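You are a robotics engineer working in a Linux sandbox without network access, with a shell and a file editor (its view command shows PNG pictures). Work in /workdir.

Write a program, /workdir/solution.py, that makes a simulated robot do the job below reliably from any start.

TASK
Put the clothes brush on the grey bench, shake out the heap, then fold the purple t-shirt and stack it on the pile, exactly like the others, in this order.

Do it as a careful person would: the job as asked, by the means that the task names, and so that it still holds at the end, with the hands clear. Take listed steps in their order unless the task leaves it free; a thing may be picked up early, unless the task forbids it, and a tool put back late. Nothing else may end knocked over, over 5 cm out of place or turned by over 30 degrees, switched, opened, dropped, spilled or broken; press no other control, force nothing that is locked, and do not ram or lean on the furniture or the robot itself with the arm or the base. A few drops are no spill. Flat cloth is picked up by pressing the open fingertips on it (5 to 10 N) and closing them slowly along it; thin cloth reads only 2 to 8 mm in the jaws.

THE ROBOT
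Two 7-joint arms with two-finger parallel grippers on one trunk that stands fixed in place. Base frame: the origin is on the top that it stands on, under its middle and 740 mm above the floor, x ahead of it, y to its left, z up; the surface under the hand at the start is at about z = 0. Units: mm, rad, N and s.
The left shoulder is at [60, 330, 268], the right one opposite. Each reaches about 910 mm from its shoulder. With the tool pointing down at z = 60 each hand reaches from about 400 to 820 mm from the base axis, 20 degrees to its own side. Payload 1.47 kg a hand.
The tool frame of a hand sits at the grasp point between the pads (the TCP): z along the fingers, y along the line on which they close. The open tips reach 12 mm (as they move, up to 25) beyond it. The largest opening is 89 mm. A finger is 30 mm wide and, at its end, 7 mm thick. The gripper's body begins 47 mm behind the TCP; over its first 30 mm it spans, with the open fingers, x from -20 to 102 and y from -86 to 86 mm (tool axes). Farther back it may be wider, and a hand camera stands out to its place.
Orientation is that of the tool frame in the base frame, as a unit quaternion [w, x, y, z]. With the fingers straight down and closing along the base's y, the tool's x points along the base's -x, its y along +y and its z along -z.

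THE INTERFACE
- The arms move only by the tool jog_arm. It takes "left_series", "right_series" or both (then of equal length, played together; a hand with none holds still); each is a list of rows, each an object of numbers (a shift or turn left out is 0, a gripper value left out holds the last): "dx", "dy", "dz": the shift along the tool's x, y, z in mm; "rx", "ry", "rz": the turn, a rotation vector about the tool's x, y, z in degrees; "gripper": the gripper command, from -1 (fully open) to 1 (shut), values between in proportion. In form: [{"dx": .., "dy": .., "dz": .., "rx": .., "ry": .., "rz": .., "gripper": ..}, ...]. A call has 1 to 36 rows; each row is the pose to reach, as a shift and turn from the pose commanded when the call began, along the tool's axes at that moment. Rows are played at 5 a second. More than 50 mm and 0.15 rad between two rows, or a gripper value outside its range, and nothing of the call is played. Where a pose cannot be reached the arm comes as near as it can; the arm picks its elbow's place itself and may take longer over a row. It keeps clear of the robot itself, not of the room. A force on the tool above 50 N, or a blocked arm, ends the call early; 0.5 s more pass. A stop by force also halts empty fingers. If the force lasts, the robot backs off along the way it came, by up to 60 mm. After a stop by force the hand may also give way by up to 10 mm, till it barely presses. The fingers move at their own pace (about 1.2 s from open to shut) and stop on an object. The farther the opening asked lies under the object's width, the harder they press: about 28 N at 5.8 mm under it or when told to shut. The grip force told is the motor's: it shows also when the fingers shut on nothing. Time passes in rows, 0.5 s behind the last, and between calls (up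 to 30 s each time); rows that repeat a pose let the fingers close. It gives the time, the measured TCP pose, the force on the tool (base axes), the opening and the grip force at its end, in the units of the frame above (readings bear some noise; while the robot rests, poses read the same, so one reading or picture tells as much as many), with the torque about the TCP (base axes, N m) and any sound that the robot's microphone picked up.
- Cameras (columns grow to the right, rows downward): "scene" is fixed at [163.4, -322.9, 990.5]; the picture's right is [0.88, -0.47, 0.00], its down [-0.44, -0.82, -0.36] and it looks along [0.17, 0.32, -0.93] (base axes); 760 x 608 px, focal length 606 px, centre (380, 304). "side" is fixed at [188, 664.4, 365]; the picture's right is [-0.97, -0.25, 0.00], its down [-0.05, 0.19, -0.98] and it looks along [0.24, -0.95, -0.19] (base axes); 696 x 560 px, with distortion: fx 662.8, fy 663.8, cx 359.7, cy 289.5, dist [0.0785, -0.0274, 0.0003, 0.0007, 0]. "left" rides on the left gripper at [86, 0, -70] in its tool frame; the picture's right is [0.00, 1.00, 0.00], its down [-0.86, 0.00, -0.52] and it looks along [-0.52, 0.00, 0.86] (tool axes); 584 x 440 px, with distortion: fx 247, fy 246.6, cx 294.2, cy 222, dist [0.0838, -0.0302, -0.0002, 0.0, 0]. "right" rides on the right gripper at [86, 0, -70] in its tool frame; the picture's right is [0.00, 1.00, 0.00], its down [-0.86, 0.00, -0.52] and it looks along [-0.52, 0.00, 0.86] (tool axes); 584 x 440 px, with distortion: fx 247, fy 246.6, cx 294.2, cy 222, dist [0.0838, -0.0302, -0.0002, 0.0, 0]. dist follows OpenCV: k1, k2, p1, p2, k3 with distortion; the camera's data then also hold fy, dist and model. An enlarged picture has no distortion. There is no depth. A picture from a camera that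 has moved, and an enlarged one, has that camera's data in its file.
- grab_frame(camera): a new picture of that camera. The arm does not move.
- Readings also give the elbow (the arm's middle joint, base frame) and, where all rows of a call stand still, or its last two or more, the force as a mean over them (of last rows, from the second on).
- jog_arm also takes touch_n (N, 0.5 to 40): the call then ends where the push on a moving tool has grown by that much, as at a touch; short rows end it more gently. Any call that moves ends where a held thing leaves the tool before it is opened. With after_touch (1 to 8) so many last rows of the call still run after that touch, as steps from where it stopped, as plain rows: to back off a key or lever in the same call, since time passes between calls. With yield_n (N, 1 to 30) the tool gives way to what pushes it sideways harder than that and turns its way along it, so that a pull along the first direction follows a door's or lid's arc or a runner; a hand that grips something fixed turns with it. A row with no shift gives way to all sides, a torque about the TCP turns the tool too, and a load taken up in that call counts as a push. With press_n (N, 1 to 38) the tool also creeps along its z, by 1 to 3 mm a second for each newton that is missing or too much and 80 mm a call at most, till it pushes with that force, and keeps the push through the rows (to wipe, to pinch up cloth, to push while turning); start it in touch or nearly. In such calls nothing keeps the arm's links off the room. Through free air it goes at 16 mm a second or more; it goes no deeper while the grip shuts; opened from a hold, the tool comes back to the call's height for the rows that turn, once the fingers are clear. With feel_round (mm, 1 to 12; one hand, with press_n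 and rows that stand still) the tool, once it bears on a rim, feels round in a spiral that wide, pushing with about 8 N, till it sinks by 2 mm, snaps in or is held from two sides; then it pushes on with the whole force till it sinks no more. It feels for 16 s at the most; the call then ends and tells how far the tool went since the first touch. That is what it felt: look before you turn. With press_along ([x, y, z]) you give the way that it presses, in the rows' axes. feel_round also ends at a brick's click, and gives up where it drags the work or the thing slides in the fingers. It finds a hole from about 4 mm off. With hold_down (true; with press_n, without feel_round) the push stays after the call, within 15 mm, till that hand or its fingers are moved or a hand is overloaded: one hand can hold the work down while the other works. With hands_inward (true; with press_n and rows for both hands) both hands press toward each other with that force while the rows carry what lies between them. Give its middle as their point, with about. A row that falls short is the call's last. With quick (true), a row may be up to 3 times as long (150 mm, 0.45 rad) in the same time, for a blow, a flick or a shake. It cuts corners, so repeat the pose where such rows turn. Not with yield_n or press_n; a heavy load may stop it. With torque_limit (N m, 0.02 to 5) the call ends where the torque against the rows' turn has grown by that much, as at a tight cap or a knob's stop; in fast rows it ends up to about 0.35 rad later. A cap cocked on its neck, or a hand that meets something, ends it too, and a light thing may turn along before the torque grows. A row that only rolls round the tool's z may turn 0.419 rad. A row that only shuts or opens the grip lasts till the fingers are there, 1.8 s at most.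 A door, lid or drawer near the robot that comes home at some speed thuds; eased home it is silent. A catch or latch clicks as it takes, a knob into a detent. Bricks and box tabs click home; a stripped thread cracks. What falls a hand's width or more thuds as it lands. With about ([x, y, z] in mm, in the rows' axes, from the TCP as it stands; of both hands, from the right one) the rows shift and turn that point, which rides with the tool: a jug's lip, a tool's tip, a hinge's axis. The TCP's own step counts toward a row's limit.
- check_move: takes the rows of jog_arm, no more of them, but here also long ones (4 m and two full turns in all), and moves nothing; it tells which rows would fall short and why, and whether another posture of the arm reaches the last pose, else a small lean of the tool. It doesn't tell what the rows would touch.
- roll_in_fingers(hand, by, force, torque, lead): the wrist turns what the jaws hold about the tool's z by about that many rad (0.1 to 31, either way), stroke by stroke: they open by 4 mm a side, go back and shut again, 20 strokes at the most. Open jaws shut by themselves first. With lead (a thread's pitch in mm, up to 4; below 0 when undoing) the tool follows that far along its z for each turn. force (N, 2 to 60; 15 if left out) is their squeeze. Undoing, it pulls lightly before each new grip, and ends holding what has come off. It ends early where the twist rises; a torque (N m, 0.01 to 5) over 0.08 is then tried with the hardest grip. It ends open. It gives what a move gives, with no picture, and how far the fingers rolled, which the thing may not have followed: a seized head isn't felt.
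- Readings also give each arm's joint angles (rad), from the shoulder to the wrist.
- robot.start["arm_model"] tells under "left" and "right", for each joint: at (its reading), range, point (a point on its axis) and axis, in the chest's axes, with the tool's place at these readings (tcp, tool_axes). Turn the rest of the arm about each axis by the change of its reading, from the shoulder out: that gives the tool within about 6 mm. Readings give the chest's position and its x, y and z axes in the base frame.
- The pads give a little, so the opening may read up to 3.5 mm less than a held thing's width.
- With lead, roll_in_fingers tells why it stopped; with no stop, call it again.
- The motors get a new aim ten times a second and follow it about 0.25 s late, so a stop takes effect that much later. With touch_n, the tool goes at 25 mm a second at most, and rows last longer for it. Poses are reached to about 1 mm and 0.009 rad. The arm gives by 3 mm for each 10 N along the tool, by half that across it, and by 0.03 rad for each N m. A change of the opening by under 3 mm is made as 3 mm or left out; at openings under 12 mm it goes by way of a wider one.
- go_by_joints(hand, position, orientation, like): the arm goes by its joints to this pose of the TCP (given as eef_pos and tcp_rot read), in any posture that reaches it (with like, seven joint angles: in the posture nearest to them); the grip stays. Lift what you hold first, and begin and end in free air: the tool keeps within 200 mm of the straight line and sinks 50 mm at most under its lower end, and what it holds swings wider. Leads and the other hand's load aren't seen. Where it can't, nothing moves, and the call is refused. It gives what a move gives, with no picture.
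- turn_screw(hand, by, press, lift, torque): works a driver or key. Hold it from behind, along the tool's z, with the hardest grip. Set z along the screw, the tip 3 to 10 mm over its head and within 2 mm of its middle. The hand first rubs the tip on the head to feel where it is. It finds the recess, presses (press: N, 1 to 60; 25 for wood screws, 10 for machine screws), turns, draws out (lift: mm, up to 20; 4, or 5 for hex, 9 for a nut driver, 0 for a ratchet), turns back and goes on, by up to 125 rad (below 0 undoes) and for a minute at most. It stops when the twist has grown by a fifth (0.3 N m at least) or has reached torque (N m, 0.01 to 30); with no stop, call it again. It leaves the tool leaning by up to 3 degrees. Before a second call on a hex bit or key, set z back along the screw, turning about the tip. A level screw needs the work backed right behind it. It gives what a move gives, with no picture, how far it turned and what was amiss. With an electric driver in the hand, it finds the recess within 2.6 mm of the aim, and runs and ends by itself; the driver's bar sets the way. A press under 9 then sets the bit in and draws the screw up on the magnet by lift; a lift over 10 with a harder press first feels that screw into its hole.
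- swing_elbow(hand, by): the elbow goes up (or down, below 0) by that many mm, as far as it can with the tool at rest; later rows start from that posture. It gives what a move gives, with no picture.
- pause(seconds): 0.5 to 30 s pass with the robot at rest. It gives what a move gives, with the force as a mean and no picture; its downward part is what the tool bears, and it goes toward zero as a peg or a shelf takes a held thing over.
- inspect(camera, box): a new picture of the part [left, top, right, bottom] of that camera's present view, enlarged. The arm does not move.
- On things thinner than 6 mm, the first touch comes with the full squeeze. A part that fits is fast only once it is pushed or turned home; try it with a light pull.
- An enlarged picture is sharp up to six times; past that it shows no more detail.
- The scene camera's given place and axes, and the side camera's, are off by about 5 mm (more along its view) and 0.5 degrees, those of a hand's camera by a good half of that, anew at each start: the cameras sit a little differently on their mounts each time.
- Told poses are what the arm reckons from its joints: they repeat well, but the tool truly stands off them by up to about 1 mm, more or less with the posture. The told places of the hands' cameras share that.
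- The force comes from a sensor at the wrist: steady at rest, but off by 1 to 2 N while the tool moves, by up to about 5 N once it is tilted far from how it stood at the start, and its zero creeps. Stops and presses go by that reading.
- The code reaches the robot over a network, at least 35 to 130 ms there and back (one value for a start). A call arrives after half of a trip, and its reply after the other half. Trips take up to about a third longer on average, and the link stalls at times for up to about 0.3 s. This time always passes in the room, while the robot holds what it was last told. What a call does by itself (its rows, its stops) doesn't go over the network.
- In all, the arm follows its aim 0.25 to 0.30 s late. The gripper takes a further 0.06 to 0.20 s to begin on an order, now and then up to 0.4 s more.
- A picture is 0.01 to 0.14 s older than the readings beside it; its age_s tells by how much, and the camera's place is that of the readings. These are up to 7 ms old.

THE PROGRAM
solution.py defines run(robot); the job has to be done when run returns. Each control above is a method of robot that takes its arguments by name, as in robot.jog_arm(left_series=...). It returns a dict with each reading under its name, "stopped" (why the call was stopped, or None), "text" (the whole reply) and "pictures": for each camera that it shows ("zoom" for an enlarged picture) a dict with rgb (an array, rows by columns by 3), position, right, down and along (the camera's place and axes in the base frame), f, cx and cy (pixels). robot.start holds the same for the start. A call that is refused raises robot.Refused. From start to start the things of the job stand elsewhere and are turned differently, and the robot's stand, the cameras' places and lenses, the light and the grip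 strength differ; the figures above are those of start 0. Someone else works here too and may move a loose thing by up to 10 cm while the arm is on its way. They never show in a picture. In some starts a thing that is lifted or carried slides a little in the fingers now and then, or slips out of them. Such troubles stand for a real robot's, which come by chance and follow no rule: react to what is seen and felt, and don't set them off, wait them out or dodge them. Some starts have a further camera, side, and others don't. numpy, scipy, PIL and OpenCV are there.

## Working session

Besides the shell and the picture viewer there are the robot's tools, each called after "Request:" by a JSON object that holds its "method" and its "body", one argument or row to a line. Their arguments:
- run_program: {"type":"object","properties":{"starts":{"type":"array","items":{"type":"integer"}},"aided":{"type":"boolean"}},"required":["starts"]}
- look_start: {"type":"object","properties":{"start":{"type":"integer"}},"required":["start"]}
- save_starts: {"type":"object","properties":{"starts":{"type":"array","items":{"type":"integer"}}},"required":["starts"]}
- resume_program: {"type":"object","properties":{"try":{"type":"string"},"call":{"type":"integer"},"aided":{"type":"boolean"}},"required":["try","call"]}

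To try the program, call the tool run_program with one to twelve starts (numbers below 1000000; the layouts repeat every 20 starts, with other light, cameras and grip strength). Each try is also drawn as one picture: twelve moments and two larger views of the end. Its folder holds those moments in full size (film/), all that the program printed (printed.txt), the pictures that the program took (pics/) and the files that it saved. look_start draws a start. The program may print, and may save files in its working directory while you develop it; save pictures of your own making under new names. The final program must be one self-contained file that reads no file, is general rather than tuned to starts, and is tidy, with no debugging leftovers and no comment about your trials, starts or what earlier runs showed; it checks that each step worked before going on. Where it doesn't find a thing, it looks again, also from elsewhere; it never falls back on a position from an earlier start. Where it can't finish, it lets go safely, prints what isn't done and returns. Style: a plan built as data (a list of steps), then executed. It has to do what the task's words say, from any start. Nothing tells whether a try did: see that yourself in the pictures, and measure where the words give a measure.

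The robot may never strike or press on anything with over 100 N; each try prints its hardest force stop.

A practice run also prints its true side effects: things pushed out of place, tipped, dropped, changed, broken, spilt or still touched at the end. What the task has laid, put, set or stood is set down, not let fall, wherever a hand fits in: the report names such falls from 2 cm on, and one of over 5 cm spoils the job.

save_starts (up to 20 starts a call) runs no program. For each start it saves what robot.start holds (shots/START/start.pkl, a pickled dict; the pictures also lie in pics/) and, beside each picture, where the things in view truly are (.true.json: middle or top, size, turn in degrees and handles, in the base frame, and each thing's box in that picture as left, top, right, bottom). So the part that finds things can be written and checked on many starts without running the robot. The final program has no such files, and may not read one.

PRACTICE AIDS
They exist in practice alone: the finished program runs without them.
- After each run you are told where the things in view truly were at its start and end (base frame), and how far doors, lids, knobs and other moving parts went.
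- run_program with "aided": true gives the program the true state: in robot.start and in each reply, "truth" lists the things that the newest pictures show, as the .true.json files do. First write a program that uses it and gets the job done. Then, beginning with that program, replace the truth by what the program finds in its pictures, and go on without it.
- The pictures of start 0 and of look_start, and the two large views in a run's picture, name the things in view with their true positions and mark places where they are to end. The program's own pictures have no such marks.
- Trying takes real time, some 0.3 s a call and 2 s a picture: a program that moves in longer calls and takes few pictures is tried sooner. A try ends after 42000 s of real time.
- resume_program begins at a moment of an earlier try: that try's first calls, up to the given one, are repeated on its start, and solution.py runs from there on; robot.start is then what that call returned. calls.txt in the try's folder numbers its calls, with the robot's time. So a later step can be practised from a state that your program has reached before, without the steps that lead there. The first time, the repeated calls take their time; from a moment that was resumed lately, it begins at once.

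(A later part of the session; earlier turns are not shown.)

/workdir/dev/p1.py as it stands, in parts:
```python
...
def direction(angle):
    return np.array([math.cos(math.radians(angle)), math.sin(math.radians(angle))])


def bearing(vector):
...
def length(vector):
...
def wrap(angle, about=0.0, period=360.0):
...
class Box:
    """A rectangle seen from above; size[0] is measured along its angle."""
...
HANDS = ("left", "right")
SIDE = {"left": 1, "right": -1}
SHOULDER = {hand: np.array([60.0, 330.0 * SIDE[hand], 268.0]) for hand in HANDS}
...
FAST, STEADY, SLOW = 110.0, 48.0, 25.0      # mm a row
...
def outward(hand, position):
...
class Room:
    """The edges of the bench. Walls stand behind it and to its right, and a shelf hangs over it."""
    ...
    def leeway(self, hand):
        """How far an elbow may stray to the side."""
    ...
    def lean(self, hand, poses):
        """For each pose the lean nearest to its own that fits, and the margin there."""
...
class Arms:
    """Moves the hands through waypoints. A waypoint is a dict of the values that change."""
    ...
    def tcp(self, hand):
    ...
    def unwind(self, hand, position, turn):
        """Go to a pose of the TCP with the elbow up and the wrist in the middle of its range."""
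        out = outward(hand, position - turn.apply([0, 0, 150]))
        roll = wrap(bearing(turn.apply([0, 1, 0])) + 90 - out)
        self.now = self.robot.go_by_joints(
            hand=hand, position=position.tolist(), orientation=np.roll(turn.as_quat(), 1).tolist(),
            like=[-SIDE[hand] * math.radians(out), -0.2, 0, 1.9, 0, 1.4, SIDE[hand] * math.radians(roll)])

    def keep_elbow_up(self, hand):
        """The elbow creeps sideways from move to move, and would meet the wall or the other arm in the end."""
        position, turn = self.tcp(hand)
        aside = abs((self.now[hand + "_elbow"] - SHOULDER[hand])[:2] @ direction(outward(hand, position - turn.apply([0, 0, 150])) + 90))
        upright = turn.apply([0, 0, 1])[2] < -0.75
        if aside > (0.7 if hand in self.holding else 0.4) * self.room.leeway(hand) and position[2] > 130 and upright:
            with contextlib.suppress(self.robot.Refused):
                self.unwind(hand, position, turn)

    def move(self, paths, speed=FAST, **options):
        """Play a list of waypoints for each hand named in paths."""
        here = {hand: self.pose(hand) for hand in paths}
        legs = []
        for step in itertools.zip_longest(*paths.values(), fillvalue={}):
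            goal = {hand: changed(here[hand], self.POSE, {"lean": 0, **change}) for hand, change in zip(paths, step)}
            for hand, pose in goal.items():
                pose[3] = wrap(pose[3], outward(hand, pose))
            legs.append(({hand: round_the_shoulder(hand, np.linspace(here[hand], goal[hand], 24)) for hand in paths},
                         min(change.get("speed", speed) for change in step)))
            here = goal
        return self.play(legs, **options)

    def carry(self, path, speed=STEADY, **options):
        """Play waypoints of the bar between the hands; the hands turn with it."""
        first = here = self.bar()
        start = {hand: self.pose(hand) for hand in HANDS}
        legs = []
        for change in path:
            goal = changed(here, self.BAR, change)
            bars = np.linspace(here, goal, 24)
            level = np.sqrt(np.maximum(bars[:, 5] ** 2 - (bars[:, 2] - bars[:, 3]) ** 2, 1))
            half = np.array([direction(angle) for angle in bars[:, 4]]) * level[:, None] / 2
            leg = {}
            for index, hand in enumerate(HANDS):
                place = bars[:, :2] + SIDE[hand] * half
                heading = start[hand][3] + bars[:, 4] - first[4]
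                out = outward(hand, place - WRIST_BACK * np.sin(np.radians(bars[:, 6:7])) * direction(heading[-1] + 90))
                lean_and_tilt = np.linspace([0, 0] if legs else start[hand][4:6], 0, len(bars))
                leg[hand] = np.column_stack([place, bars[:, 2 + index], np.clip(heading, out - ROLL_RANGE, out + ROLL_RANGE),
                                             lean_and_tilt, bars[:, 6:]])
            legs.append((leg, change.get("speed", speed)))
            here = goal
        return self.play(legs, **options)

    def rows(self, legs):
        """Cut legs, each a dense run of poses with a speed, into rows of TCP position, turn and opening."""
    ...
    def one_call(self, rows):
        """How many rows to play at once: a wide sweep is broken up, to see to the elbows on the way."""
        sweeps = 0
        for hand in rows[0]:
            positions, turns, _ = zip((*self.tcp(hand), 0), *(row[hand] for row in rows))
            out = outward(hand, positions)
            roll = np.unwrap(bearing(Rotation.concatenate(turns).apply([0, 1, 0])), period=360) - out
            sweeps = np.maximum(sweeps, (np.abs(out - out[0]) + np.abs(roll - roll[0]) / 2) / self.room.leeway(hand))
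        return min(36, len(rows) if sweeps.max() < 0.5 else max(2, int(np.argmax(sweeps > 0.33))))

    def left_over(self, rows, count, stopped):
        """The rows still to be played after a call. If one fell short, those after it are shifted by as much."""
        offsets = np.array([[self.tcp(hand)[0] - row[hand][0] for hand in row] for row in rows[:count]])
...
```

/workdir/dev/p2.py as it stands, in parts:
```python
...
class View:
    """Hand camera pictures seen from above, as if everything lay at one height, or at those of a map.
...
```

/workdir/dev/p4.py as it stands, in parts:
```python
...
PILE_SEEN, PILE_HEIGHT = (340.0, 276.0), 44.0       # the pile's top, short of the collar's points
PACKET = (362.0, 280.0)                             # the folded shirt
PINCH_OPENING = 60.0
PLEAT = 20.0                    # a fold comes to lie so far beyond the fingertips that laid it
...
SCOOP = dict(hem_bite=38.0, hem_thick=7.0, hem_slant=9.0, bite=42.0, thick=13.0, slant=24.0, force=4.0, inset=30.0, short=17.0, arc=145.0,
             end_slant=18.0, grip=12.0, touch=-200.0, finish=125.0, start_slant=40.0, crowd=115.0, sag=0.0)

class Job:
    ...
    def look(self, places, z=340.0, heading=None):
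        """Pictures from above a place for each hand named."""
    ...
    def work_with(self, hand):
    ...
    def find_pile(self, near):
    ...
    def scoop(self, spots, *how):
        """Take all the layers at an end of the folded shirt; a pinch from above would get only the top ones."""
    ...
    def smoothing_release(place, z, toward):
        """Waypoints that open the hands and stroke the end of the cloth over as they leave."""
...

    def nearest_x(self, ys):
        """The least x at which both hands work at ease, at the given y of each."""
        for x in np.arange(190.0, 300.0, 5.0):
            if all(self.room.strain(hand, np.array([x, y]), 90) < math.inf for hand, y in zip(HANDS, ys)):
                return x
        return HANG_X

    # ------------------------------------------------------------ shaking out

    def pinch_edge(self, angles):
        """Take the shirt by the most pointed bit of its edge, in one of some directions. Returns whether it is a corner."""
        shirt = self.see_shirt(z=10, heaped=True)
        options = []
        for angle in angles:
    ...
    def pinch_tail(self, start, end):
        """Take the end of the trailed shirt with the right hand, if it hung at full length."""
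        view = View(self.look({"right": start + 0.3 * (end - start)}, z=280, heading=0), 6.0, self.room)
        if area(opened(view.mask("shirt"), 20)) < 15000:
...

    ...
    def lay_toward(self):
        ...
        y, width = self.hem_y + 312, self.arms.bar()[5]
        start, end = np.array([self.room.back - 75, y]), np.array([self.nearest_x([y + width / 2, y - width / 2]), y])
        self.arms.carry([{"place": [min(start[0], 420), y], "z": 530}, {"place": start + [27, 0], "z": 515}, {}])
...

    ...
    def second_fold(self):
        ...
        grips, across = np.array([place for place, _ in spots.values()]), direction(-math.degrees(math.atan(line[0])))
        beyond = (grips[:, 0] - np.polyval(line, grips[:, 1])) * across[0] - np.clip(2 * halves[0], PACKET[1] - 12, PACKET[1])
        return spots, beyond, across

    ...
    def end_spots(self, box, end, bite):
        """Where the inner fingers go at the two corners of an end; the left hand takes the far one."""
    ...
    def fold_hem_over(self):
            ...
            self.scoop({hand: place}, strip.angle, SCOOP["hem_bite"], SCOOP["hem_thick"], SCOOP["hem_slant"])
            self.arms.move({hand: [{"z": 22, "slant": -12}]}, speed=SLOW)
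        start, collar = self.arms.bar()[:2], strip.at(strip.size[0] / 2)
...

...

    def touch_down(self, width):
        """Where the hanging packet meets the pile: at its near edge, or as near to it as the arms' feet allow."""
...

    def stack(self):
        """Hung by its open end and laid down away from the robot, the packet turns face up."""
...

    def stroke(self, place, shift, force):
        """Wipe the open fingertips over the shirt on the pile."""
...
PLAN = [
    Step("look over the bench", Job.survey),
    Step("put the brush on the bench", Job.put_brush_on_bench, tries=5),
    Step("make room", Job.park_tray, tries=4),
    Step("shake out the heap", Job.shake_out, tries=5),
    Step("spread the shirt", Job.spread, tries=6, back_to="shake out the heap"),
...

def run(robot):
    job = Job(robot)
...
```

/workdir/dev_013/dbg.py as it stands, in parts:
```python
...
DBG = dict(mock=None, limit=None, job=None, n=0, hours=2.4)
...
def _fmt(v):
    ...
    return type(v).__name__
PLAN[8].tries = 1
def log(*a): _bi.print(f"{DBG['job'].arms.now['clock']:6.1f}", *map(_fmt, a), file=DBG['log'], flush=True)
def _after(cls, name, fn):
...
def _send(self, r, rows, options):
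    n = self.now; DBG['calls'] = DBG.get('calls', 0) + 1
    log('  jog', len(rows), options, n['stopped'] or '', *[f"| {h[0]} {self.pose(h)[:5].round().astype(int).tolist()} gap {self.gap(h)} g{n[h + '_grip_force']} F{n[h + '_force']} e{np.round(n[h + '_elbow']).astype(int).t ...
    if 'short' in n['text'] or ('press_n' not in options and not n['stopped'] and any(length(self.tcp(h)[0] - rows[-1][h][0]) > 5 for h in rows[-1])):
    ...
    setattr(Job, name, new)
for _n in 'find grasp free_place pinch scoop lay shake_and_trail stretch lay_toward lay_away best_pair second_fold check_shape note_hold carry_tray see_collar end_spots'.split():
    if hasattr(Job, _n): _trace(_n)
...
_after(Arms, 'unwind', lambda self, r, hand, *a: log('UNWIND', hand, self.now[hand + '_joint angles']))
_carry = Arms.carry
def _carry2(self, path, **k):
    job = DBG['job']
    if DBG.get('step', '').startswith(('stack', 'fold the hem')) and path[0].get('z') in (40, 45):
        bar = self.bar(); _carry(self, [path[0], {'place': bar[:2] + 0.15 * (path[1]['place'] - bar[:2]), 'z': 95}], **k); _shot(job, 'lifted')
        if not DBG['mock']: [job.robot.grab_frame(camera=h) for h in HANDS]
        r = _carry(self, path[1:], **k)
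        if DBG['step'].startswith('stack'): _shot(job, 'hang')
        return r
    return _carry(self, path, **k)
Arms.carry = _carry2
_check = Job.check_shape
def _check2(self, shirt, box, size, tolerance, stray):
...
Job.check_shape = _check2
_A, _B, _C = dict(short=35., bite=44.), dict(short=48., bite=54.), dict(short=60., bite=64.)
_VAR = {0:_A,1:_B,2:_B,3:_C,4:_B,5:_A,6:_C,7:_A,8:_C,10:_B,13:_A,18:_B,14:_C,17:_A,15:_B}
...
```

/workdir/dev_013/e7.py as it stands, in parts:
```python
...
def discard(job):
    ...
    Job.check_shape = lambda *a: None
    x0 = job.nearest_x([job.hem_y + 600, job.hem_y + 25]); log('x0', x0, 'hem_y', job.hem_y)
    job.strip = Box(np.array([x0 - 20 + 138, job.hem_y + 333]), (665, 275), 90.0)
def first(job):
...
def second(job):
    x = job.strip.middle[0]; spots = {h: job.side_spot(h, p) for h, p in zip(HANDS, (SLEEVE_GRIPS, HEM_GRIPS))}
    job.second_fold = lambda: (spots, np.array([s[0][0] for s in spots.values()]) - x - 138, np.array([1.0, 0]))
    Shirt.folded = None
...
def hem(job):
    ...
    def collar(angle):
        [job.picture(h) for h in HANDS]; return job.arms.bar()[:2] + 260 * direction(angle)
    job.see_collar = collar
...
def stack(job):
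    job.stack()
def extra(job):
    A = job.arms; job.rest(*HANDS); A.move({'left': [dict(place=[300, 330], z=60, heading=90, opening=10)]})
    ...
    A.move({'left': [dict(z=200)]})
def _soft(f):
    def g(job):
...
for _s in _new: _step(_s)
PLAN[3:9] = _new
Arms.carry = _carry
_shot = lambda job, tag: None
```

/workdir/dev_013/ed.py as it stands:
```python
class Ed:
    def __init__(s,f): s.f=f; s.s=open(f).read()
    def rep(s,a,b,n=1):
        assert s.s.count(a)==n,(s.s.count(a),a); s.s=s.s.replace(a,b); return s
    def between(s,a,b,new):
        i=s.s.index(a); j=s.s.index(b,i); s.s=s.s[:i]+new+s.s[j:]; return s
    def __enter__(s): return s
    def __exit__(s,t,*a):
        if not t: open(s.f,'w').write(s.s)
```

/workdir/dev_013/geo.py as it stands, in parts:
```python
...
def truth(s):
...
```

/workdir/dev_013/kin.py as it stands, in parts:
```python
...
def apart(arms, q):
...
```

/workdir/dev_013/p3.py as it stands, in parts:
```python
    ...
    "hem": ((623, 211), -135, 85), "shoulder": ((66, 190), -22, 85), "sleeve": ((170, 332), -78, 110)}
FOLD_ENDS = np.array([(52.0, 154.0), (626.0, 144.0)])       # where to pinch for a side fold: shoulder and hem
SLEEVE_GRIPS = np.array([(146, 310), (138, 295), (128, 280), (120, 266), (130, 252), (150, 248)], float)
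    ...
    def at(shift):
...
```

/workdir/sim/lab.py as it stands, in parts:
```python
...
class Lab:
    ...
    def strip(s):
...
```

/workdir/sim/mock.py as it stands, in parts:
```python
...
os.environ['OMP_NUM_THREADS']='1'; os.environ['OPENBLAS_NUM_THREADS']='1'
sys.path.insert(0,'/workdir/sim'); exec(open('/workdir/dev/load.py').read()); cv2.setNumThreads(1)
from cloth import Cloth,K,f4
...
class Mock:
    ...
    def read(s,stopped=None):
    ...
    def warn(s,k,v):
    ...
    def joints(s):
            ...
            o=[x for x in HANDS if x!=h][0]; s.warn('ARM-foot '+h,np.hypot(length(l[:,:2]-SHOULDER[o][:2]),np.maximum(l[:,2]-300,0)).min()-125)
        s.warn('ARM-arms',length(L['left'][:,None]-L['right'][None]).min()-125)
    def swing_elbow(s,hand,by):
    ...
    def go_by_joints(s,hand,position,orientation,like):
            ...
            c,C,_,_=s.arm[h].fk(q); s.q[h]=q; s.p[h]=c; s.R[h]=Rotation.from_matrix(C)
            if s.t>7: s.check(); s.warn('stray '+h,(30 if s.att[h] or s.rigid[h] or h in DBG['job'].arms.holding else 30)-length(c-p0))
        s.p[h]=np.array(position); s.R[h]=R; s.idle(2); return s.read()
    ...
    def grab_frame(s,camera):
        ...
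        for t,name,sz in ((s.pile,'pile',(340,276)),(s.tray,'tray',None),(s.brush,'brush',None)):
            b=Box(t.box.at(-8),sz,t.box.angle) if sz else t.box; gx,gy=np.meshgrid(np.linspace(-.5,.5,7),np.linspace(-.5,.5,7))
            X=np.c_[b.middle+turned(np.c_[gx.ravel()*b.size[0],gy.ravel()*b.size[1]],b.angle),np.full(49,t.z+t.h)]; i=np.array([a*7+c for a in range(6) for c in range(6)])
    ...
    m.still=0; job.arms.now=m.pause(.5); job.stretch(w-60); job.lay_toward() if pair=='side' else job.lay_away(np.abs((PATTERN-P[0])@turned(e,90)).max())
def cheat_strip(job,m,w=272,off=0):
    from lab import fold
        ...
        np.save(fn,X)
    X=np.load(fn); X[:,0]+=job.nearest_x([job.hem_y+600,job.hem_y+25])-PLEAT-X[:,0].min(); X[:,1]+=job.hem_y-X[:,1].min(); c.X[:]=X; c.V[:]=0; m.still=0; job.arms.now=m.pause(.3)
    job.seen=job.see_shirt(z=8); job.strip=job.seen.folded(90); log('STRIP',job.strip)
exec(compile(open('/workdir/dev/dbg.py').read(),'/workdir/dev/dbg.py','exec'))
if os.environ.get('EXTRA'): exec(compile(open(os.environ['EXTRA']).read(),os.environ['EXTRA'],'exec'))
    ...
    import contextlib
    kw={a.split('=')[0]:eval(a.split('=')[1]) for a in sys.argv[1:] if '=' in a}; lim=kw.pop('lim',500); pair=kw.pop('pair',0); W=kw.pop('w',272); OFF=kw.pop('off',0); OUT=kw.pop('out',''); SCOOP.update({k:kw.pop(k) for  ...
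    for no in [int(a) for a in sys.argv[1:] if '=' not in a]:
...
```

```bash
cd /workdir && cat > /tmp/e2.py <<'EOF'
import sys; sys.path.insert(0,'/workdir/dev')
from ed import Ed
with Ed('/workdir/dev/p4.py') as e:
    e.between('    def nearest_x(', '    # ------------------------------------------------------------ shaking out', '')
    e.s = e.s.replace('slack)\n\n\n    # ---', 'slack)\n\n    # ---')
    e.rep('np.array([self.nearest_x([y + width / 2, y - width / 2]), y])', 'np.array([np.clip(self.room.back - 455, 180, 265), y])')
    e.rep('''view = View(self.look({"right": start + 0.3 * (end - start)}, z=280, heading=0), 6.0, self.room)''',
          '''view = View(self.look({"right": np.minimum(start + 0.3 * (end - start), [400, 130])}, z=280, heading=0), 6.0, self.room)''')
    e.rep('np.clip(2 * halves[0], PACKET[1] - 12, PACKET[1])', 'np.clip(2 * halves[0], PACKET[1] - 5, PACKET[1] + 6)')
    e.rep('PACKET = (362.0, 280.0)', 'PACKET = (362.0, 284.0)')
with Ed('/workdir/dev/p3.py') as e:
    e.rep('[(52.0, 154.0), (626.0, 144.0)]', '[(54.0, 162.0), (626.0, 150.0)]')
with Ed('/workdir/dev/dbg.py') as e:
    e.rep('PLAN[8].tries = 1\n', 'PLAN[8].tries = PLAN[9].tries = 1\n')
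    e.between('_carry = Arms.carry', '_check = Job.check_shape', '''_carry = Arms.carry
def _carry2(self, path, **k):
    r = _carry(self, path, **k)
    if DBG.get('step', '').startswith('stack') and path[0].get('z') == 30:
        _shot(DBG['job'], 'hang')
        if not DBG['mock']: [DBG['job'].robot.grab_frame(camera=h) for h in HANDS]
    return r
Arms.carry = _carry2
''')
    e.between('_A, _B, _C = ', 'def run(robot)', '_VAR = {}\n')
    e.rep("see_collar end_spots'", "see_collar end_spots stroke edges_on_pile touch_down'")
with Ed('/workdir/sim/mock.py') as e:
    e.rep("s.warn('ARM-arms',length(L['left'][:,None]-L['right'][None]).min()-125)", "s.warn('ARM-arms',apart(s.arm,s.q)-30)")
    e.rep("job.nearest_x([job.hem_y+600,job.hem_y+25])-PLEAT", "np.clip(job.room.back-455,180,265)-12")
    e.rep("def cheat_strip(job,m,w=272", "def cheat_strip(job,m,w=284"); e.rep("kw.pop('w',272)", "kw.pop('w',284)")
    e.rep("b=Box(t.box.at(-8),sz", "b=Box(t.box.at(0),sz")
with Ed('/workdir/dev/e7.py') as e:
    e.rep("job.nearest_x([job.hem_y + 600, job.hem_y + 25])", "np.clip(job.room.back - 455, 180, 265)")
    e.rep("x0 - 20 + 138, job.hem_y + 333]), (665, 275)", "x0 - 12 + 142, job.hem_y + 337]), (675, 284)")
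    e.rep("+ 260 * direction(angle)", "+ 240 * direction(angle)")
    e.rep("PLAN[3:9] = _new", "PLAN[3:10] = _new")
    e.between("def extra(job)", "def _soft", "")
    e.rep("    job.stack()\n", "    job.stack(); job.work_with('right'); job.stroke(job.pile.at(110), 25 * direction(job.pile.angle), 3)\n")
    e.rep("- x - 138", "- x - 142")
EOF
python3 /tmp/e2.py && time EXTRA=/workdir/dev/e7.py sim/par.sh "lim=200" $(seq 0 19) | sed 's/.*swings [0-9]* [0-9]*s//' | cut -c1-420
```

```text
 {'stray L@hem': (-12, 180), 'ARM-low L@stack': (-14, 236), 'ARM-off R@put the t': (-21, 259)}
 {'ARM-low L@stack': (-25, 251)}
 {'ARM-off L@hem': (-10, 209), 'shelf R@stack': (-8, 238)}
 {'shelf R@stack': (-2, 251), 'stray R@stack': (-5, 257)}
 {'cloth on tray@discard': (-5, 106), 'ARM-rightwall R@stack': (-7, 252), 'shelf R@stack': (-5, 256), 'ARM-rightwall R@put the t': (-23, 282)}
 {'ARM-off L@discard': (-3, 123), 'stray L@discard': (-151, 123), 'ARM-rightwall R@hem': (-15, 180), 'ARM-rightwall R@stack': (-10, 258), 'shelf R@stack': (-11, 263), 'ARM-rightwall R@put the t': (-17, 291)}
 {'shelf R@stack': (-7, 245), 'ARM-pole R@put the t': (-15, 311), 'stray R@put the t': (-494, 311), 'shelf R@put the t': (-87, 311), 'ARM-shelf R@put the t': (-39, 311)}
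 {'stray R@make room': (-10, 66), 'shelf L@discard': (-4, 115), 'ARM-arms@hem': (-36, 204), 'hands@hem': (-2, 204), 'ARM-shelf R@stack': (-17, 256)}
 {'stray R@second': (-12, 135), 'shelf R@stack': (-6, 230)}
 {'ARM-rightwall R@stack': (-93, 268), 'ARM-off R@stack': (-30, 268)}
 {'stray R@put the t': (-2, 322)}
 {'ARM-rightwall R@stack': (-34, 251), 'shelf R@stack': (-2, 256)}
 {'stray R@make room': (-6, 71), 'hands@hem': (-62, 208), 'ARM-arms@hem': (-40, 208), 'stray L@hem': (-8, 211), 'shelf R@stack': (-2, 259), 'ARM-arms@stack': (-17, 267), 'ARM-low L@stack': (-31, 272), 'stray R@put the t': (-11, 320)}
 {'shelf R@stack': (-9, 250)}
 {'shelf R@stack': (-28, 265), 'stray R@stack': (-39, 265)}
 {'shelf R@stack': (-5, 260)}
 {'ARM-rightwall R@stack': (-107, 257)}
 {'shelf L@stack': (-5, 246), 'stray R@put the t': (-5, 312)}
 {'stray R@put the t': (-5, 317)}
 {'stray L@discard': (-7, 113), 'hands@hem': (-59, 191), 'ARM-arms@hem': (-36, 191), 'stray L@hem': (-40, 195), 'shelf L@stack': (-6, 245), 'ARM-low L@stack': (-225, 262), 'reach L@stack': (-78, 263), 'ik L@stack': (-582, 263), 'ARM-limit L@stack': (-6, 260), 'stray L@stack': (-573, 263)}
real	2m33.261s
user	4m54.565s
sys	0m5.445s
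```

```bash
cd /tmp/mk; f(){ awk -v a=$2 -v b=$3 '$1>=a && $1<=b' $1/log.txt | sed 's/ gap [0-9.]* g[0-9.]* F\[[^]]*\]//g' | cut -c1-190; echo; }; f 7 196 208; f 12 200 212; f 9 255 274;  f 14 258 272; f 6 305 314; grep -h '!!!' */log.txt | sort | uniq -c
```

```text
 196.6   jog 2 {quick: True}  | r [198, -156, 135, 0, 0] e[-59, -398, 532]
 197.8   jog 3 {}  | r [198, -156, 13, 0, 0] e[40, -340, 565]
 200.8   jog 5 {press_n: 4.0}  | r [198, -156, 10, 0, 0] e[45, -336, 565]
 203.4   jog 10 {}  | r [198, -136, 13, 0, 0] e[50, -333, 565]
 204.7   jog 3 {}  | r [198, -136, 22, 0, 0] e[75, -304, 564]
 206.9   jog 8 {}  | l [454, -294, 131, 2, 0] e[214, 146, 444] | r [231, -302, 131, 2, 0] e[-119, -428, 485]
 207.9   jog 2 {}  | l [462, -330, 145, 3, 0] e[220, 120, 406] | r [238, -341, 145, 3, 0] e[-144, -427, 462]

 201.2   jog 3 {}  | r [246, -251, 13, 0, 0] e[33, -343, 564]
 204.1   jog 5 {press_n: 4.0}  | r [246, -251, 10, 0, 0] e[39, -341, 565]
 206.8   jog 10 {}  | r [246, -231, 13, 0, 0] e[41, -342, 565]
 208.0   jog 3 {}  | r [246, -231, 22, 0, 0] e[55, -323, 566]
 210.2   jog 8 {}  | l [470, -335, 145, 0, 2] e[269, 147, 374] | r [246, -335, 145, 0, 0] e[-144, -389, 477]
 211.5   jog 3 {}  | l [470, -202, 145, 1, 12] e[274, 237, 453] | r [245, -202, 145, 0, -8] e[-82, -386, 524]

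 256.0   jog 11 {}  | l [480, 216, 13, 1, 0] e[186, 343, 537] | r [256, 212, 13, 1, 0] e[135, -68, 387]
 256.0 > touch_down (224.0) 
 256.0 < touch_down [129.0, -85.6]
 259.2   jog 13 {}  | l [483, -45, 340, 5, 29] e[188, 252, 525] | r [259, -48, 340, -4, -34] e[27, -401, 555]
 261.1   jog 6 {}  | l [427, 20, 340, 39, 39] e[105, 294, 560] | r [246, -112, 340, 36, -23] e[39, -411, 554]
 262.7   jog 5 {}  | l [351, 56, 340, 63, 38] e[21, 322, 563] | r [262, -149, 340, 68, 7] e[45, -439, 544]
 264.7 UNWIND right (0.7, -0.5, -0.0, 2.1, -0.0, 1.8, -0.4)
 272.6   jog 36 {}  | l [154, 26, 395, 89, 0] e[44, 320, 565] | r [148, -198, 395, 88, 0] e[-4, -437, 538]

 259.9   jog 20 {}  | l [245, -80, 395, 104, 0] e[133, 275, 551] | r [307, -295, 395, 106, 0] e[94, -363, 562]
 261.7   jog 6 {}  | l [237, -267, 395, 92, 27] e[185, 199, 504] | r [299, -483, 395, 106, 0] e[69, -433, 547]
 264.8   jog 12 {}  | l [168, -438, 395, 81, 68] e[183, 149, 469] | r [230, -653, 396, 106, 0] e[23, -466, 530]
 266.8 UNWIND right (-0.8, -0.1, 0.1, 1.7, -0.6, 1.9, -2.6)

 305.5   jog 8 {}  | r [426, 225, 34, -9, 0] e[128, -66, 387]
 307.8   jog 11 {touch_n: 2} touch | r [426, 225, 13, -9, 0] e[129, -62, 378]
 310.8   jog 11 {}  | r [426, 225, 126, -9, 0] e[130, -81, 415]
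 312.8 UNWIND right (1.0, 0.8, 0.0, 1.2, -0.0, 1.2, 1.1)
```

```bash
cd /workdir && cat > /tmp/t2.py <<'EOF'
exec(open('/workdir/dev/load.py').read())
for n in (0,1,2,7,10,12,14,18,19):
    T=geo.truth(n); cx,cy=[t for k,t in T.items() if 'bench' in k][0]['top'][:2]; room=Room(cx-390,cx+392,cy-690,cy+690)
    p=T['folded pink t-shirt']; pile=Box(np.array(p['centre'][:2]),PACKET,wrap(p['yaw']+90,0,180)); out=[]
    for sl in (40,18,0,-15):
        for a in np.arange(200,-260,-5.):
            pl=pile.at(a,112); o=outward('left',pl); l,m=room.lean('left',[*pl,72+max(125-a,0),min(90+pile.angle,o+150),0,0,sl])
            if m[0]>=0: break
        out.append((sl,a,l[0]))
    print(n,pile.middle,pile.angle,out)
EOF
python3 /tmp/t2.py
```

```text
0 [ 363. -523.] -2.0 [(40, np.float64(75.0), np.float64(86.0)), (18, np.float64(150.0), np.float64(66.0)), (0, np.float64(175.0), np.float64(58.0)), (-15, np.float64(160.0), np.float64(50.0))]
1 [ 409. -484.] -4.0 [(40, np.float64(95.0), np.float64(86.0)), (18, np.float64(155.0), np.float64(70.0)), (0, np.float64(170.0), np.float64(56.0)), (-15, np.float64(160.0), np.float64(48.0))]
2 [ 412. -468.] 17.0 [(40, np.float64(200.0), np.float64(68.0)), (18, np.float64(200.0), np.float64(38.0)), (0, np.float64(200.0), np.float64(26.0)), (-15, np.float64(200.0), np.float64(20.0))]
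7 [ 345. -465.] -8.0 [(40, np.float64(160.0), np.float64(88.0)), (18, np.float64(200.0), np.float64(62.0)), (0, np.float64(200.0), np.float64(44.0)), (-15, np.float64(200.0), np.float64(36.0))]
10 [ 378. -433.] -13.0 [(40, np.float64(160.0), np.float64(88.0)), (18, np.float64(200.0), np.float64(74.0)), (0, np.float64(200.0), np.float64(52.0)), (-15, np.float64(200.0), np.float64(44.0))]
12 [ 335. -578.] 6.0 [(40, np.float64(15.0), np.float64(88.0)), (18, np.float64(130.0), np.float64(70.0)), (0, np.float64(165.0), np.float64(58.0)), (-15, np.float64(140.0), np.float64(50.0))]
14 [ 393. -494.] 16.0 [(40, np.float64(200.0), np.float64(80.0)), (18, np.float64(200.0), np.float64(42.0)), (0, np.float64(200.0), np.float64(30.0)), (-15, np.float64(200.0), np.float64(24.0))]
18 [ 380. -445.] -2.0 [(40, np.float64(180.0), np.float64(84.0)), (18, np.float64(200.0), np.float64(52.0)), (0, np.float64(200.0), np.float64(36.0)), (-15, np.float64(200.0), np.float64(30.0))]
19 [ 351. -557.] -12.0 [(40, np.float64(15.0), np.float64(88.0)), (18, np.float64(80.0), np.float64(72.0)), (0, np.float64(95.0), np.float64(60.0)), (-15, np.float64(85.0), np.float64(52.0))]
```

```bash
cd /workdir && cat > /tmp/e3.py <<'EOF'
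import sys; sys.path.insert(0,'/workdir/dev')
from ed import Ed
with Ed('/workdir/dev/p4.py') as e:
    e.rep('''[{"z": 22, "slant": -12}]''','''[{"z": 22, "tilt": 0, "slant": -12}]''')
    e.between('    def touch_down(', '    def stroke(', '''    def run_on_pile(self, width):
        """Where along the pile the hands start and end laying, as far as the right shoulder and the left arm allow."""
        pile = self.pile

        def roomy(along):
            tips = np.array([pile.at(along, side * width / 2) for side in (1, -1)])
            return length(tips - SHOULDER["right"][:2]).min() > SCOOP["crowd"] and tips[:, 0].min() > 110

        def in_reach(along):
            pose = [*pile.at(along + 25, width / 2), PILE_HEIGHT + 50, pile.angle + 90, 0, 0, SCOOP["end_slant"]]
            return self.room.lean("left", pose)[1][0] >= 0
        return (next(filter(roomy, np.arange(SCOOP["touch"], 0, 2.0)), 0.0),
                next(filter(in_reach, np.arange(SCOOP["finish"], 0, -5.0)), 0.0))

    def stack(self):
        """Hung by its open end and laid down away from the robot, the packet turns face up."""
        self.find_pile(self.pile.middle)
        packet, pile = self.packet, self.pile
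        self.scoop(self.end_spots(packet, 1, SCOOP["bite"]), packet.angle + 180, SCOOP["bite"], SCOOP["thick"], SCOOP["slant"])
        bar, back = self.arms.bar(), -direction(packet.angle)
        hang = self.strip.size[0] / 2 - SCOOP["grip"]
        lifted, top, turn = bar[:2] + 0.8 * hang * back, PILE_HEIGHT + hang, pile.angle + 180 - packet.angle
        start, end = self.run_on_pile(bar[5])
        turning_place, low = np.array([min(300, self.room.back - 380), lifted[1]]), PILE_HEIGHT + 28 + SCOOP["finish"] - end
        self.arms.carry([{"z": 30, "slant": -12, "speed": SLOW}, {"place": bar[:2] + 60 * back, "z": 100, "slant": 0, "speed": SLOW},
                         {"place": lifted, "z": 335},
                         {"place": (lifted + turning_place) / 2, "z": top - 10, "angle": bar[4] + turn / 2, "slant": 28},
                         {"place": turning_place, "z": top + 24, "angle": bar[4] + turn, "slant": SCOOP["start_slant"]},
                         {"place": np.maximum(pile.at(start), [260, -1000])}, {"place": pile.at(start), "speed": SLOW}, {}, {}])
        self.arms.carry([{"z": top + 2, "speed": SLOW}, {"place": pile.at(start + 12), "z": top - 30, "speed": SLOW},
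                         {"place": pile.at(start + 100 - SCOOP["sag"]), "z": top - 100, "slant": 25, "speed": 35},
                         {"place": pile.at(end - 35), "z": low + 27, "slant": SCOOP["end_slant"], "speed": 35},
                         *self.smoothing_release(pile.at(end), low, pile.angle)])

''')
    e.rep('end_slant=18.0','end_slant=5.0')
with Ed('/workdir/dev/p1.py') as e:
    e.between('            positions, turns, _ = zip(', '        return min(36,', '''            positions, turns, _ = zip((*self.tcp(hand), 0), *(row[hand] for row in rows))
            turns = Rotation.concatenate(turns)
            out = np.unwrap(outward(hand, positions - turns.apply([0, 0, 150])), period=360)
            roll = np.unwrap(bearing(turns.apply([0, 1, 0])), period=360) - out
            sideways = np.degrees((turns.apply([0, 0, 1])[:, :2] * direction_of(out + 90)).sum(axis=1))
            change = np.abs(out - out[0]) + np.abs(roll - roll[0]) / 2 + np.abs(sideways - sideways[0]) / 2
            sweeps = np.maximum(sweeps, change / self.room.leeway(hand))
'''.replace('direction_of','direction'))
    e.rep('''    return np.array([math.cos(math.radians(angle)), math.sin(math.radians(angle))])''','''    return np.stack([np.cos(np.radians(angle)), np.sin(np.radians(angle))], axis=-1)''')
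    e.rep('''np.array([direction(angle) for angle in bars[:, 4]]) * level''','''direction(bars[:, 4]) * level''')
    e.rep('''direction(heading[-1] + 90)''','''direction(heading + 90)''')
with Ed('/workdir/dev/dbg.py') as e:
    e.rep("touch_down'", "run_on_pile'")
    e.rep('''.astype(int).tolist()}" for h in rows[0]])''','''.astype(int).tolist()} q{_fmt(np.array(n[h + '_joint angles'])[[0, 1, 2, 4, 6]])}" for h in rows[0]])''')
EOF
python3 /tmp/e3.py; cat > sim/dry.sh <<'EOF'
#!/bin/bash
cd /workdir; EXTRA=/workdir/dev/e7.py sim/par.sh "lim=200" "$@" | sed 's/ \[.*swings [0-9]* [0-9]*s//' | sed "s/'[^']*discard': ([^)]*),\? \?//g" | cut -c1-420; grep -h '!!!' $(for s in "$@"; do echo /tmp/mk/$s/log.txt; done) | cut -c1-200
EOF
cat > sim/lg.sh <<'EOF'
#!/bin/bash
f=$1; [ -d /tmp/mk/$1 ] && f=/tmp/mk/$1 || f=/workdir/runs/$1
awk -v a=$2 -v b=$3 '$1>=a && $1<=b' $f/log.txt | sed 's/ gap [0-9.]* g[0-9.]* F\[[^]]*\]//g; s/, /,/g' | cut -c1-${4:-230}; echo
EOF
chmod +x sim/*.sh; time sim/dry.sh 4 5 6 7 9 11 12 14 16 19
```

```text
4 {'ARM-rightwall R@stack': (-17, 251)}
5 {'ARM-rightwall R@hem': (-15, 180), 'ARM-rightwall R@stack': (-7, 258)}
6 {'ARM-pole R@put the t': (-15, 312), 'stray R@put the t': (-494, 312), 'shelf R@put the t': (-87, 312), 'ARM-shelf R@put the t': (-39, 312)}
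7 {'stray R@make room': (-10, 66), 'shelf R@stack': (-5, 256), 'stray R@stack': (-11, 256)}
9 {'ARM-rightwall R@stack': (-13, 270)}
11 {'ARM-rightwall R@stack': (-28, 250)}
12 {'stray R@make room': (-6, 71), 'stray L@hem': (-7, 212), 'ARM-low L@stack': (-21, 273), 'stray R@stack': (-190, 275), 'shelf R@stack': (-3, 275), 'stray R@put the t': (-11, 321)}
14 {'ARM-arms@hem': (-5, 216), 'stray R@stack': (-221, 270), 'shelf R@stack': (-29, 270), 'stray R@put the t': (-13, 325)}
16 {'ARM-rightwall R@stack': (-26, 256)}
19 {'stray R@stack': (-10, 252), 'stray R@put the t': (-3, 312)}
real	1m10.992s
user	2m15.586s
sys	0m2.484s
```

```bash
cd /workdir; sim/lg.sh 6 290 314 120; sim/lg.sh 11 240 256; sim/lg.sh 14 255 272; python3 -c "
import sys; sys.path.insert(0,'dev'); import geo, numpy as np; print(np.round(geo.start(0)['arm_model']['right']['range'],2).tolist())"
```

```text
 291.1   jog 10 {touch_n: 6}  | r [-81,-588,16,-90,0] e[41,-327,565] q[-1.7,-0.2,-0.4,-0.2,-0.4]
 293.1   jog 6 {}  | r [-81,-588,16,-90,0] e[41,-327,565] q[-1.7,-0.2,-0.4,-0.2,-0.4]
 295.9   jog 11 {}  | r [133,-669,144,-72,0] e[54,-283,562] q[-1.4,-0.3,0.0,0.0,-0.1]
 298.6   jog 10 {}  | r [391,-563,175,-50,0] e[74,-310,565] q[-1.1,-0.2,0.4,0.1,0.2]
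 300.8   jog 8 {}  | r [413,-303,196,-34,0] e[0,-232,543] q[-0.7,-0.5,0.7,0.4,0.4]
 304.5   jog 15 {}  | r [426,225,230,-9,2] e[140,-98,437] q[-1.7,-0.8,2.3,0.6,0.9]
 306.7   jog 8 {}  | r [426,225,34,-9,0] e[128,-66,387] q[-1.7,-1.0,2.4,0.7,0.8]
 308.9   jog 11 {touch_n: 2} touch | r [426,225,13,-9,0] e[129,-62,378] q[-1.7,-1.1,2.4,0.7,0.8]
 312.0   jog 11 {}  | r [426,225,126,-9,0] e[130,-81,415] q[-1.7,-0.9,2.3,0.6,0.8]
 314.0 UNWIND right (1.0,0.8,0.0,1.2,-0.0,1.2,1.1)

 241.3   jog 5 {press_n: 4.0}  | l [479,236,8,1,0] e[180,327,540] q[-0.1,0.2,0.2,0.3,-0.1] | r [255,232,8,1,0] e[136,-93,431] q[1.3,0.8,-0.0,-0.1,1.3]
 244.2   jog 11 {}  | l [479,216,13,1,0] e[186,343,537] q[-0.2,0.3,0.4,0.7,-0.5] | r [255,212,13,1,0] e[135,-68,386] q[1.3,1.0,-0.0,-0.1,1.3]
 244.2 > run_on_pile (224.0) 
 244.2 < run_on_pile (-200.0,125.0)
 246.6   jog 9 {}  | l [481,70,201,3,24] e[131,297,555] q[0.2,0.1,0.4,-0.0,0.6] | r [257,67,201,-4,-37] e[74,-303,564] q[1.1,-0.1,-0.0,-0.0,1.1]
 248.7   jog 7 {}  | l [471,-21,341,16,27] e[191,243,521] q[0.5,0.4,0.4,-0.2,1.0] | r [253,-72,341,11,-27] e[21,-429,546] q[1.1,-0.5,-0.2,0.0,0.7]
 250.1   jog 4 {}  | l [447,9,350,31,21] e[203,226,508] q[0.5,0.5,0.4,-0.2,1.3] | r [252,-101,350,29,-10] e[15,-475,524] q[1.2,-0.7,-0.4,0.1,0.4]
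 252.1 UNWIND right (0.7,-0.6,-0.1,2.2,0.2,1.5,0.1)
 253.5   jog 4 {}  | l [411,36,359,47,14] e[210,224,503] q[0.5,0.5,0.3,-0.1,1.6] | r [260,-129,359,47,0] e[-11,-426,541] q[0.8,-0.6,-0.3,0.3,-0.3]
 255.6   jog 7 {}  | l [311,66,389,87,1] e[144,286,550] q[0.4,0.2,0.2,0.4,2.2] | r [300,-158,389,87,1] e[94,-331,564] q[1.0,-0.1,-0.6,0.3,-1.0]

 255.9   jog 7 {}  | l [367,56,368,66,9] e[186,256,527] q[0.4,0.3,0.3,0.1,1.9] | r [277,-149,368,66,4] e[49,-426,549] q[1.1,-0.5,-0.6,0.2,-0.5]
 258.5   jog 10 {}  | l [258,-80,393,105,0] e[140,271,548] q[0.5,0.2,0.3,0.6,2.7] | r [320,-295,393,106,0] e[100,-346,563] q[1.2,-0.1,-1.0,-0.1,-1.6]
 260.4   jog 6 {}  | l [243,-267,393,92,27] e[183,196,504] q[0.7,0.5,0.5,0.5,2.6] | r [305,-483,393,106,0] e[73,-416,553] q[1.2,-0.3,-1.1,-0.5,-1.9]
 263.4   jog 12 {}  | l [168,-438,393,81,68] e[179,148,471] q[0.8,0.7,0.6,0.6,1.9] | r [230,-653,394,106,0] e[26,-445,540] q[0.9,-0.4,-1.2,-0.9,-2.3]
 270.2   jog 30 {}  | l [504,-342,172,81,26] e[208,106,397] q[1.0,1.0,-0.0,0.0,2.4] | r [566,-557,172,106,0] e[141,-537,466] q[1.7,-0.8,-1.8,-0.8,-1.8]

[[-3.05, 3.05], [-2.02, 2.06], [-3.05, 3.05], [-0.05, 3.16], [-3.05, 3.05], [-1.66, 3.11], [-3.05, 3.05]]
```

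```bash
cd /workdir; grep -h -i -B1 "swing" runs/012_start*/log.txt | cut -c1-220 | sed 's/ gap [0-9.]* g[0-9.]* F\[[^]]*\]//g; s/, /,/g' | grep -v "^--" | head -40
```

```text
  37.8   jog 4 {quick: True}  | l [278,560,302,1,0] q3 -0.6
  39.0 swing [-0.408,-0.579,-0.298,2.265,-0.162,1.44,-0.627][-54.9,297.0,540.9] [-0.358,-0.527,-0.307,2.206,-0.154,1.442,0.159][-42.9,-308.9,547.0] {stopped: None,clock: 39.0,left hand out of reach,app
  39.9 swing [-0.407,-0.581,-0.298,2.265,-0.164,1.44,-0.627][-54.9,297.0,540.9] [-0.358,-0.525,-0.307,2.206,-0.154,1.442,0.159][-42.9,-308.9,547.0] {stopped: None,clock: 39.9,left hand out of reach,app
  61.8   jog 5 {quick: True}  | l [258,500,259,0,0] q3 -0.2
  62.7 swing [-0.408,-0.796,-0.216,2.525,-0.157,1.4,-0.534][-103.9,270.9,510.1] [-0.358,-0.527,-0.307,2.206,-0.154,1.442,0.159][-42.9,-308.8,547.1] {stopped: None,clock: 62.7,left hand out of reach,app
  64.1 swing [0.295,-1.051,-0.635,2.485,-0.545,1.602,-0.077][-154.0,428.0,450.0] [-0.358,-0.525,-0.307,2.204,-0.154,1.442,0.159][-42.9,-308.8,547.1] {stopped: None,clock: 64.1}
  65.5 swing [-0.283,-0.815,-0.302,2.52,-0.223,1.417,-0.459][-116.0,295.0,505.0] [-0.358,-0.527,-0.307,2.206,-0.154,1.442,0.159][-43.2,-307.9,546.0] {stopped: None,clock: 65.5,left hand out of reach,ap
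  92.1   jog 4 {quick: True}  | r [278,-560,297,0,0] q3 -0.6
  93.3 swing [-0.506,-0.518,-0.293,2.204,-0.143,1.438,0.147][-36.0,294.1,546.9] [-0.333,-0.6,-0.354,2.281,-0.194,1.431,-0.609][-64.0,-306.5,537.9] {stopped: None,clock: 93.3,right hand out of reach,app
  94.4 swing [-0.506,-0.518,-0.293,2.204,-0.143,1.438,0.147][-36.0,294.1,546.9] [-0.592,-0.564,-0.166,2.285,-0.082,1.412,-0.724][-38.1,-274.0,543.1] {stopped: None,clock: 94.4,right hand out of reach,a
 116.9   jog 5 {quick: True}  | r [262,-499,259,0,0] q3 -0.1
 117.8 swing [-0.506,-0.518,-0.295,2.204,-0.143,1.438,0.147][-36.0,294.1,546.9] [-0.632,-0.761,-0.056,2.522,-0.031,1.377,-0.665][-73.8,-236.0,516.1] {stopped: None,clock: 117.8,right hand out of reach,
 119.3 swing [-0.506,-0.518,-0.295,2.204,-0.143,1.438,0.147][-36.0,294.1,546.9] [0.262,-1.021,-0.628,2.484,-0.52,1.571,-0.106][-151.9,-418.8,457.1] {stopped: None,clock: 119.3}
 120.8 swing [-0.506,-0.518,-0.295,2.204,-0.143,1.436,0.147][-36.0,294.1,546.9] [-0.443,-0.775,-0.192,2.519,-0.129,1.388,-0.559][-95.9,-267.1,512.8] {stopped: None,clock: 120.8,right hand out of reach,
  38.2   jog 4 {quick: True}  | l [279,559,301,0,0] q3 -0.6
  39.4 swing [-0.401,-0.59,-0.302,2.276,-0.168,1.428,-0.63][-57.7,296.9,538.9] [-0.344,-0.536,-0.316,2.211,-0.159,1.442,0.166][-46.1,-310.1,545.0] {stopped: None,clock: 39.4,left hand out of reach,appr
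  40.3 swing [-0.4,-0.59,-0.302,2.276,-0.168,1.428,-0.63][-57.7,296.9,538.9] [-0.344,-0.536,-0.316,2.21,-0.159,1.442,0.166][-45.9,-309.9,546.0] {stopped: None,clock: 40.3,left hand out of reach,approac
  61.0   jog 5 {quick: True}  | l [260,499,257,0,0] q3 -0.2
  61.9 swing [-0.419,-0.787,-0.215,2.529,-0.15,1.388,-0.539][-101.0,271.0,510.9] [-0.344,-0.534,-0.316,2.21,-0.159,1.442,0.166][-46.0,-309.9,545.8] {stopped: None,clock: 61.9,left hand out of reach,app
  63.4 swing [0.278,-1.037,-0.639,2.489,-0.534,1.583,-0.089][-152.9,423.1,453.1] [-0.344,-0.534,-0.318,2.21,-0.159,1.442,0.166][-45.0,-309.9,546.1] {stopped: None,clock: 63.4}
  64.8 swing [-0.351,-0.796,-0.26,2.525,-0.185,1.398,-0.501][-108.0,283.1,508.8] [-0.344,-0.534,-0.318,2.21,-0.159,1.442,0.166][-45.9,-310.0,546.1] {stopped: None,clock: 64.8,left hand out of reach,app
  93.2   jog 4 {quick: True}  | r [279,-560,301,0,0] q3 -0.6
  94.4 swing [-0.576,-0.511,-0.236,2.208,-0.122,1.431,0.122][-29.9,285.9,549.2] [-0.326,-0.602,-0.351,2.271,-0.202,1.44,-0.6][-63.9,-306.9,538.2] {stopped: None,clock: 94.4,right hand out of reach,appr
  95.5 swing [-0.576,-0.511,-0.236,2.208,-0.122,1.431,0.122][-29.9,285.9,549.2] [-0.581,-0.565,-0.166,2.276,-0.094,1.421,-0.714][-39.0,-275.1,542.8] {stopped: None,clock: 95.5,right hand out of reach,a
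 116.4    TEXT ([3.5,0.4,-5.3]) {stopped: None,clock: 116.4,right joints allow a turn about the tool's z of: (5.4,-4.0)} clock: 116.4 / left_eef_pos: [270.4,589.7,331.8] / left_tcp_rot: [-0.004,0.903,0.429,0.0]
 117.3 swing [-0.576,-0.511,-0.236,2.206,-0.122,1.433,0.122][-29.9,285.9,548.9] [-0.651,-0.747,-0.038,2.525,-0.019,1.368,-0.679][-69.1,-233.9,518.9] {stopped: None,clock: 117.3,right hand out of reach,
 119.0 swing [-0.576,-0.511,-0.236,2.206,-0.122,1.433,0.122][-29.9,285.9,548.9] [0.239,-0.995,-0.627,2.491,-0.506,1.548,-0.127][-149.0,-413.1,462.8] {stopped: None,clock: 119.0}
 120.6 swing [-0.576,-0.511,-0.236,2.208,-0.122,1.431,0.122][-29.9,285.9,548.0] [-0.651,-0.747,-0.038,2.525,-0.019,1.368,-0.679][-69.1,-233.8,519.1] {stopped: None,clock: 120.6,right hand out of reach,
```

```bash
cd /workdir && cat > /tmp/e4.py <<'EOF'
import sys; sys.path.insert(0,'/workdir/dev')
from ed import Ed
with Ed('/workdir/dev/p1.py') as e:
    e.between('    def keep_elbow_up(', '    def move(', '''    def keep_elbow_up(self, hand):
        """The elbow creeps sideways from move to move, and would meet the wall or the other arm in the end."""
        position, turn = self.tcp(hand)
        out = outward(hand, position - turn.apply([0, 0, 247]))
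        aside = abs((self.now[hand + "_elbow"] - SHOULDER[hand])[:2] @ direction(out + 90))
        wound = abs(math.degrees(self.now[hand + "_joint angles"][0]) + SIDE[hand] * out)
        with contextlib.suppress(self.robot.Refused):
            if aside > 95 and hand in self.holding:
                self.now = self.robot.swing_elbow(hand=hand, by=200)
            elif (aside > 0.45 * self.room.leeway(hand) or wound > 50) and position[2] > 120 and turn.apply([0, 0, 1])[2] < -0.72:
                self.unwind(hand, position, turn)

''')
    e.rep("out = outward(hand, position - turn.apply([0, 0, 150]))\n        roll", "out = outward(hand, position - turn.apply([0, 0, 247]))\n        roll")
    e.rep("positions - turns.apply([0, 0, 150])", "positions - turns.apply([0, 0, 247])")
with Ed('/workdir/sim/mock.py') as e:
    e.rep("(30 if s.att[h] or s.rigid[h] or h in DBG['job'].arms.holding else 30)", "(20 if len(DBG['job'].arms.holding)==2 else 45)")
EOF
python3 /tmp/e4.py; sed -i "s/ \\\\\[.\*swings \[0-9\]\* \[0-9\]\*s\/\//.*swings\/\//" sim/dry.sh; cat > sim/dry.sh <<'EOF'
#!/bin/bash
cd /workdir; EXTRA=/workdir/dev/e7.py sim/par.sh "lim=200" "$@" | sed 's/ \[.* t \([0-9]*\) pics [0-9]* swings \([0-9]*\) [0-9]*s/ t\1 u\2/' | sed "s/'[^']*discard': ([^)]*),\? \?//g" | cut -c1-420; grep -h '!!!' $(for s in "$@"; do echo /tmp/mk/$s/log.txt; done) | cut -c1-200
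EOF
time sim/dry.sh $(seq 0 19)
```

```text
0 t300 u20 {'ARM-low L@stack': (-6, 238), 'stray R@stack': (-121, 239)}
1 t309 u26 {'ARM-low L@stack': (-12, 247)}
2 t306 u22 {}
3 t332 u33 {}
4 t308 u29 {'ARM-rightwall R@stack': (-7, 244)}
5 t323 u34 {'stray L@hem': (-8, 202)}
6 t323 u30 {'ARM-off R@put the t': (-4, 277)}
7 t330 u30 {}
8 t281 u22 {}
9 t322 u33 {}
10 t320 u27 {}
11 t314 u31 {'ARM-rightwall R@stack': (-29, 249)}
12 t337 u33 {'ARM-low L@stack': (-21, 266)}
13 t313 u27 {}
14 t326 u29 {}
15 t359 u30 {}
16 t316 u30 {}
17 t314 u25 {}
18 t317 u26 {}
19 t330 u31 {}
real	2m12.025s
user	4m14.621s
sys	0m4.673s
```

```bash
cd /workdir; sim/lg.sh 0 224 244; sim/lg.sh 11 242 252
```

```text
 225.1   jog 9 {}  | l [344,62,383,75,3] e[182,259,530] q[0.4,0.3,0.2,0.2,2.0] | r [285,-154,383,75,2] e[73,-389,559] q[1.2,-0.3,-0.7,0.3,-0.7]
 227.3   jog 8 {}  | l [285,-153,393,88,15] e[186,213,511] q[0.7,0.4,0.3,0.5,2.5] | r [278,-377,393,88,0] e[58,-434,547] q[1.1,-0.4,-1.0,-0.2,-1.3]
 231.9   jog 15 {}  | l [162,-404,393,80,56] e[162,151,482] q[1.0,0.6,0.4,0.6,2.1] | r [154,-628,394,88,0] e[133,-265,549] q[1.2,0.4,-2.2,-0.3,-2.7]
 239.4   jog 28 {}  | l [512,-416,172,80,46] e[198,85,367] q[1.1,1.1,-0.1,0.1,2.4] | r [504,-640,172,88,0] e[122,-471,522] q[1.7,-0.4,-2.2,-0.4,-1.9]
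 241.4 UNWIND right (-0.6,0.3,0.0,1.8,0.0,1.1,-2.1)
 243.4   jog 7 {quick: True}  | l [384,113,245,65,0] e[46,364,563] q[0.8,-0.3,-0.2,-0.1,1.8]

 243.3   jog 11 {}  | l [479,216,13,1,0] e[186,343,537] q[-0.2,0.3,0.4,0.7,-0.5] | r [255,212,13,1,0] e[135,-67,386] q[1.3,1.0,-0.0,-0.1,1.3]
 243.3 > run_on_pile (224.0) 
 243.3 < run_on_pile (-200.0,125.0)
 245.6   jog 8 {}  | l [481,98,167,3,23] e[129,301,556] q[0.2,0.1,0.3,-0.0,0.5] | r [257,95,167,-4,-37] e[87,-271,558] q[1.2,0.0,-0.0,0.0,1.1]
 247.8   jog 8 {}  | l [471,-21,341,16,27] e[191,243,521] q[0.5,0.4,0.4,-0.2,1.0] | r [253,-72,341,11,-27] e[22,-429,546] q[1.1,-0.5,-0.2,0.0,0.7]
 249.3   jog 4 {}  | l [447,9,350,31,21] e[203,226,508] q[0.5,0.5,0.4,-0.2,1.3] | r [252,-101,350,29,-10] e[16,-475,524] q[1.2,-0.7,-0.4,0.1,0.4]
 251.3 UNWIND right (0.7,-0.6,-0.0,2.2,0.3,1.6,0.1)
```

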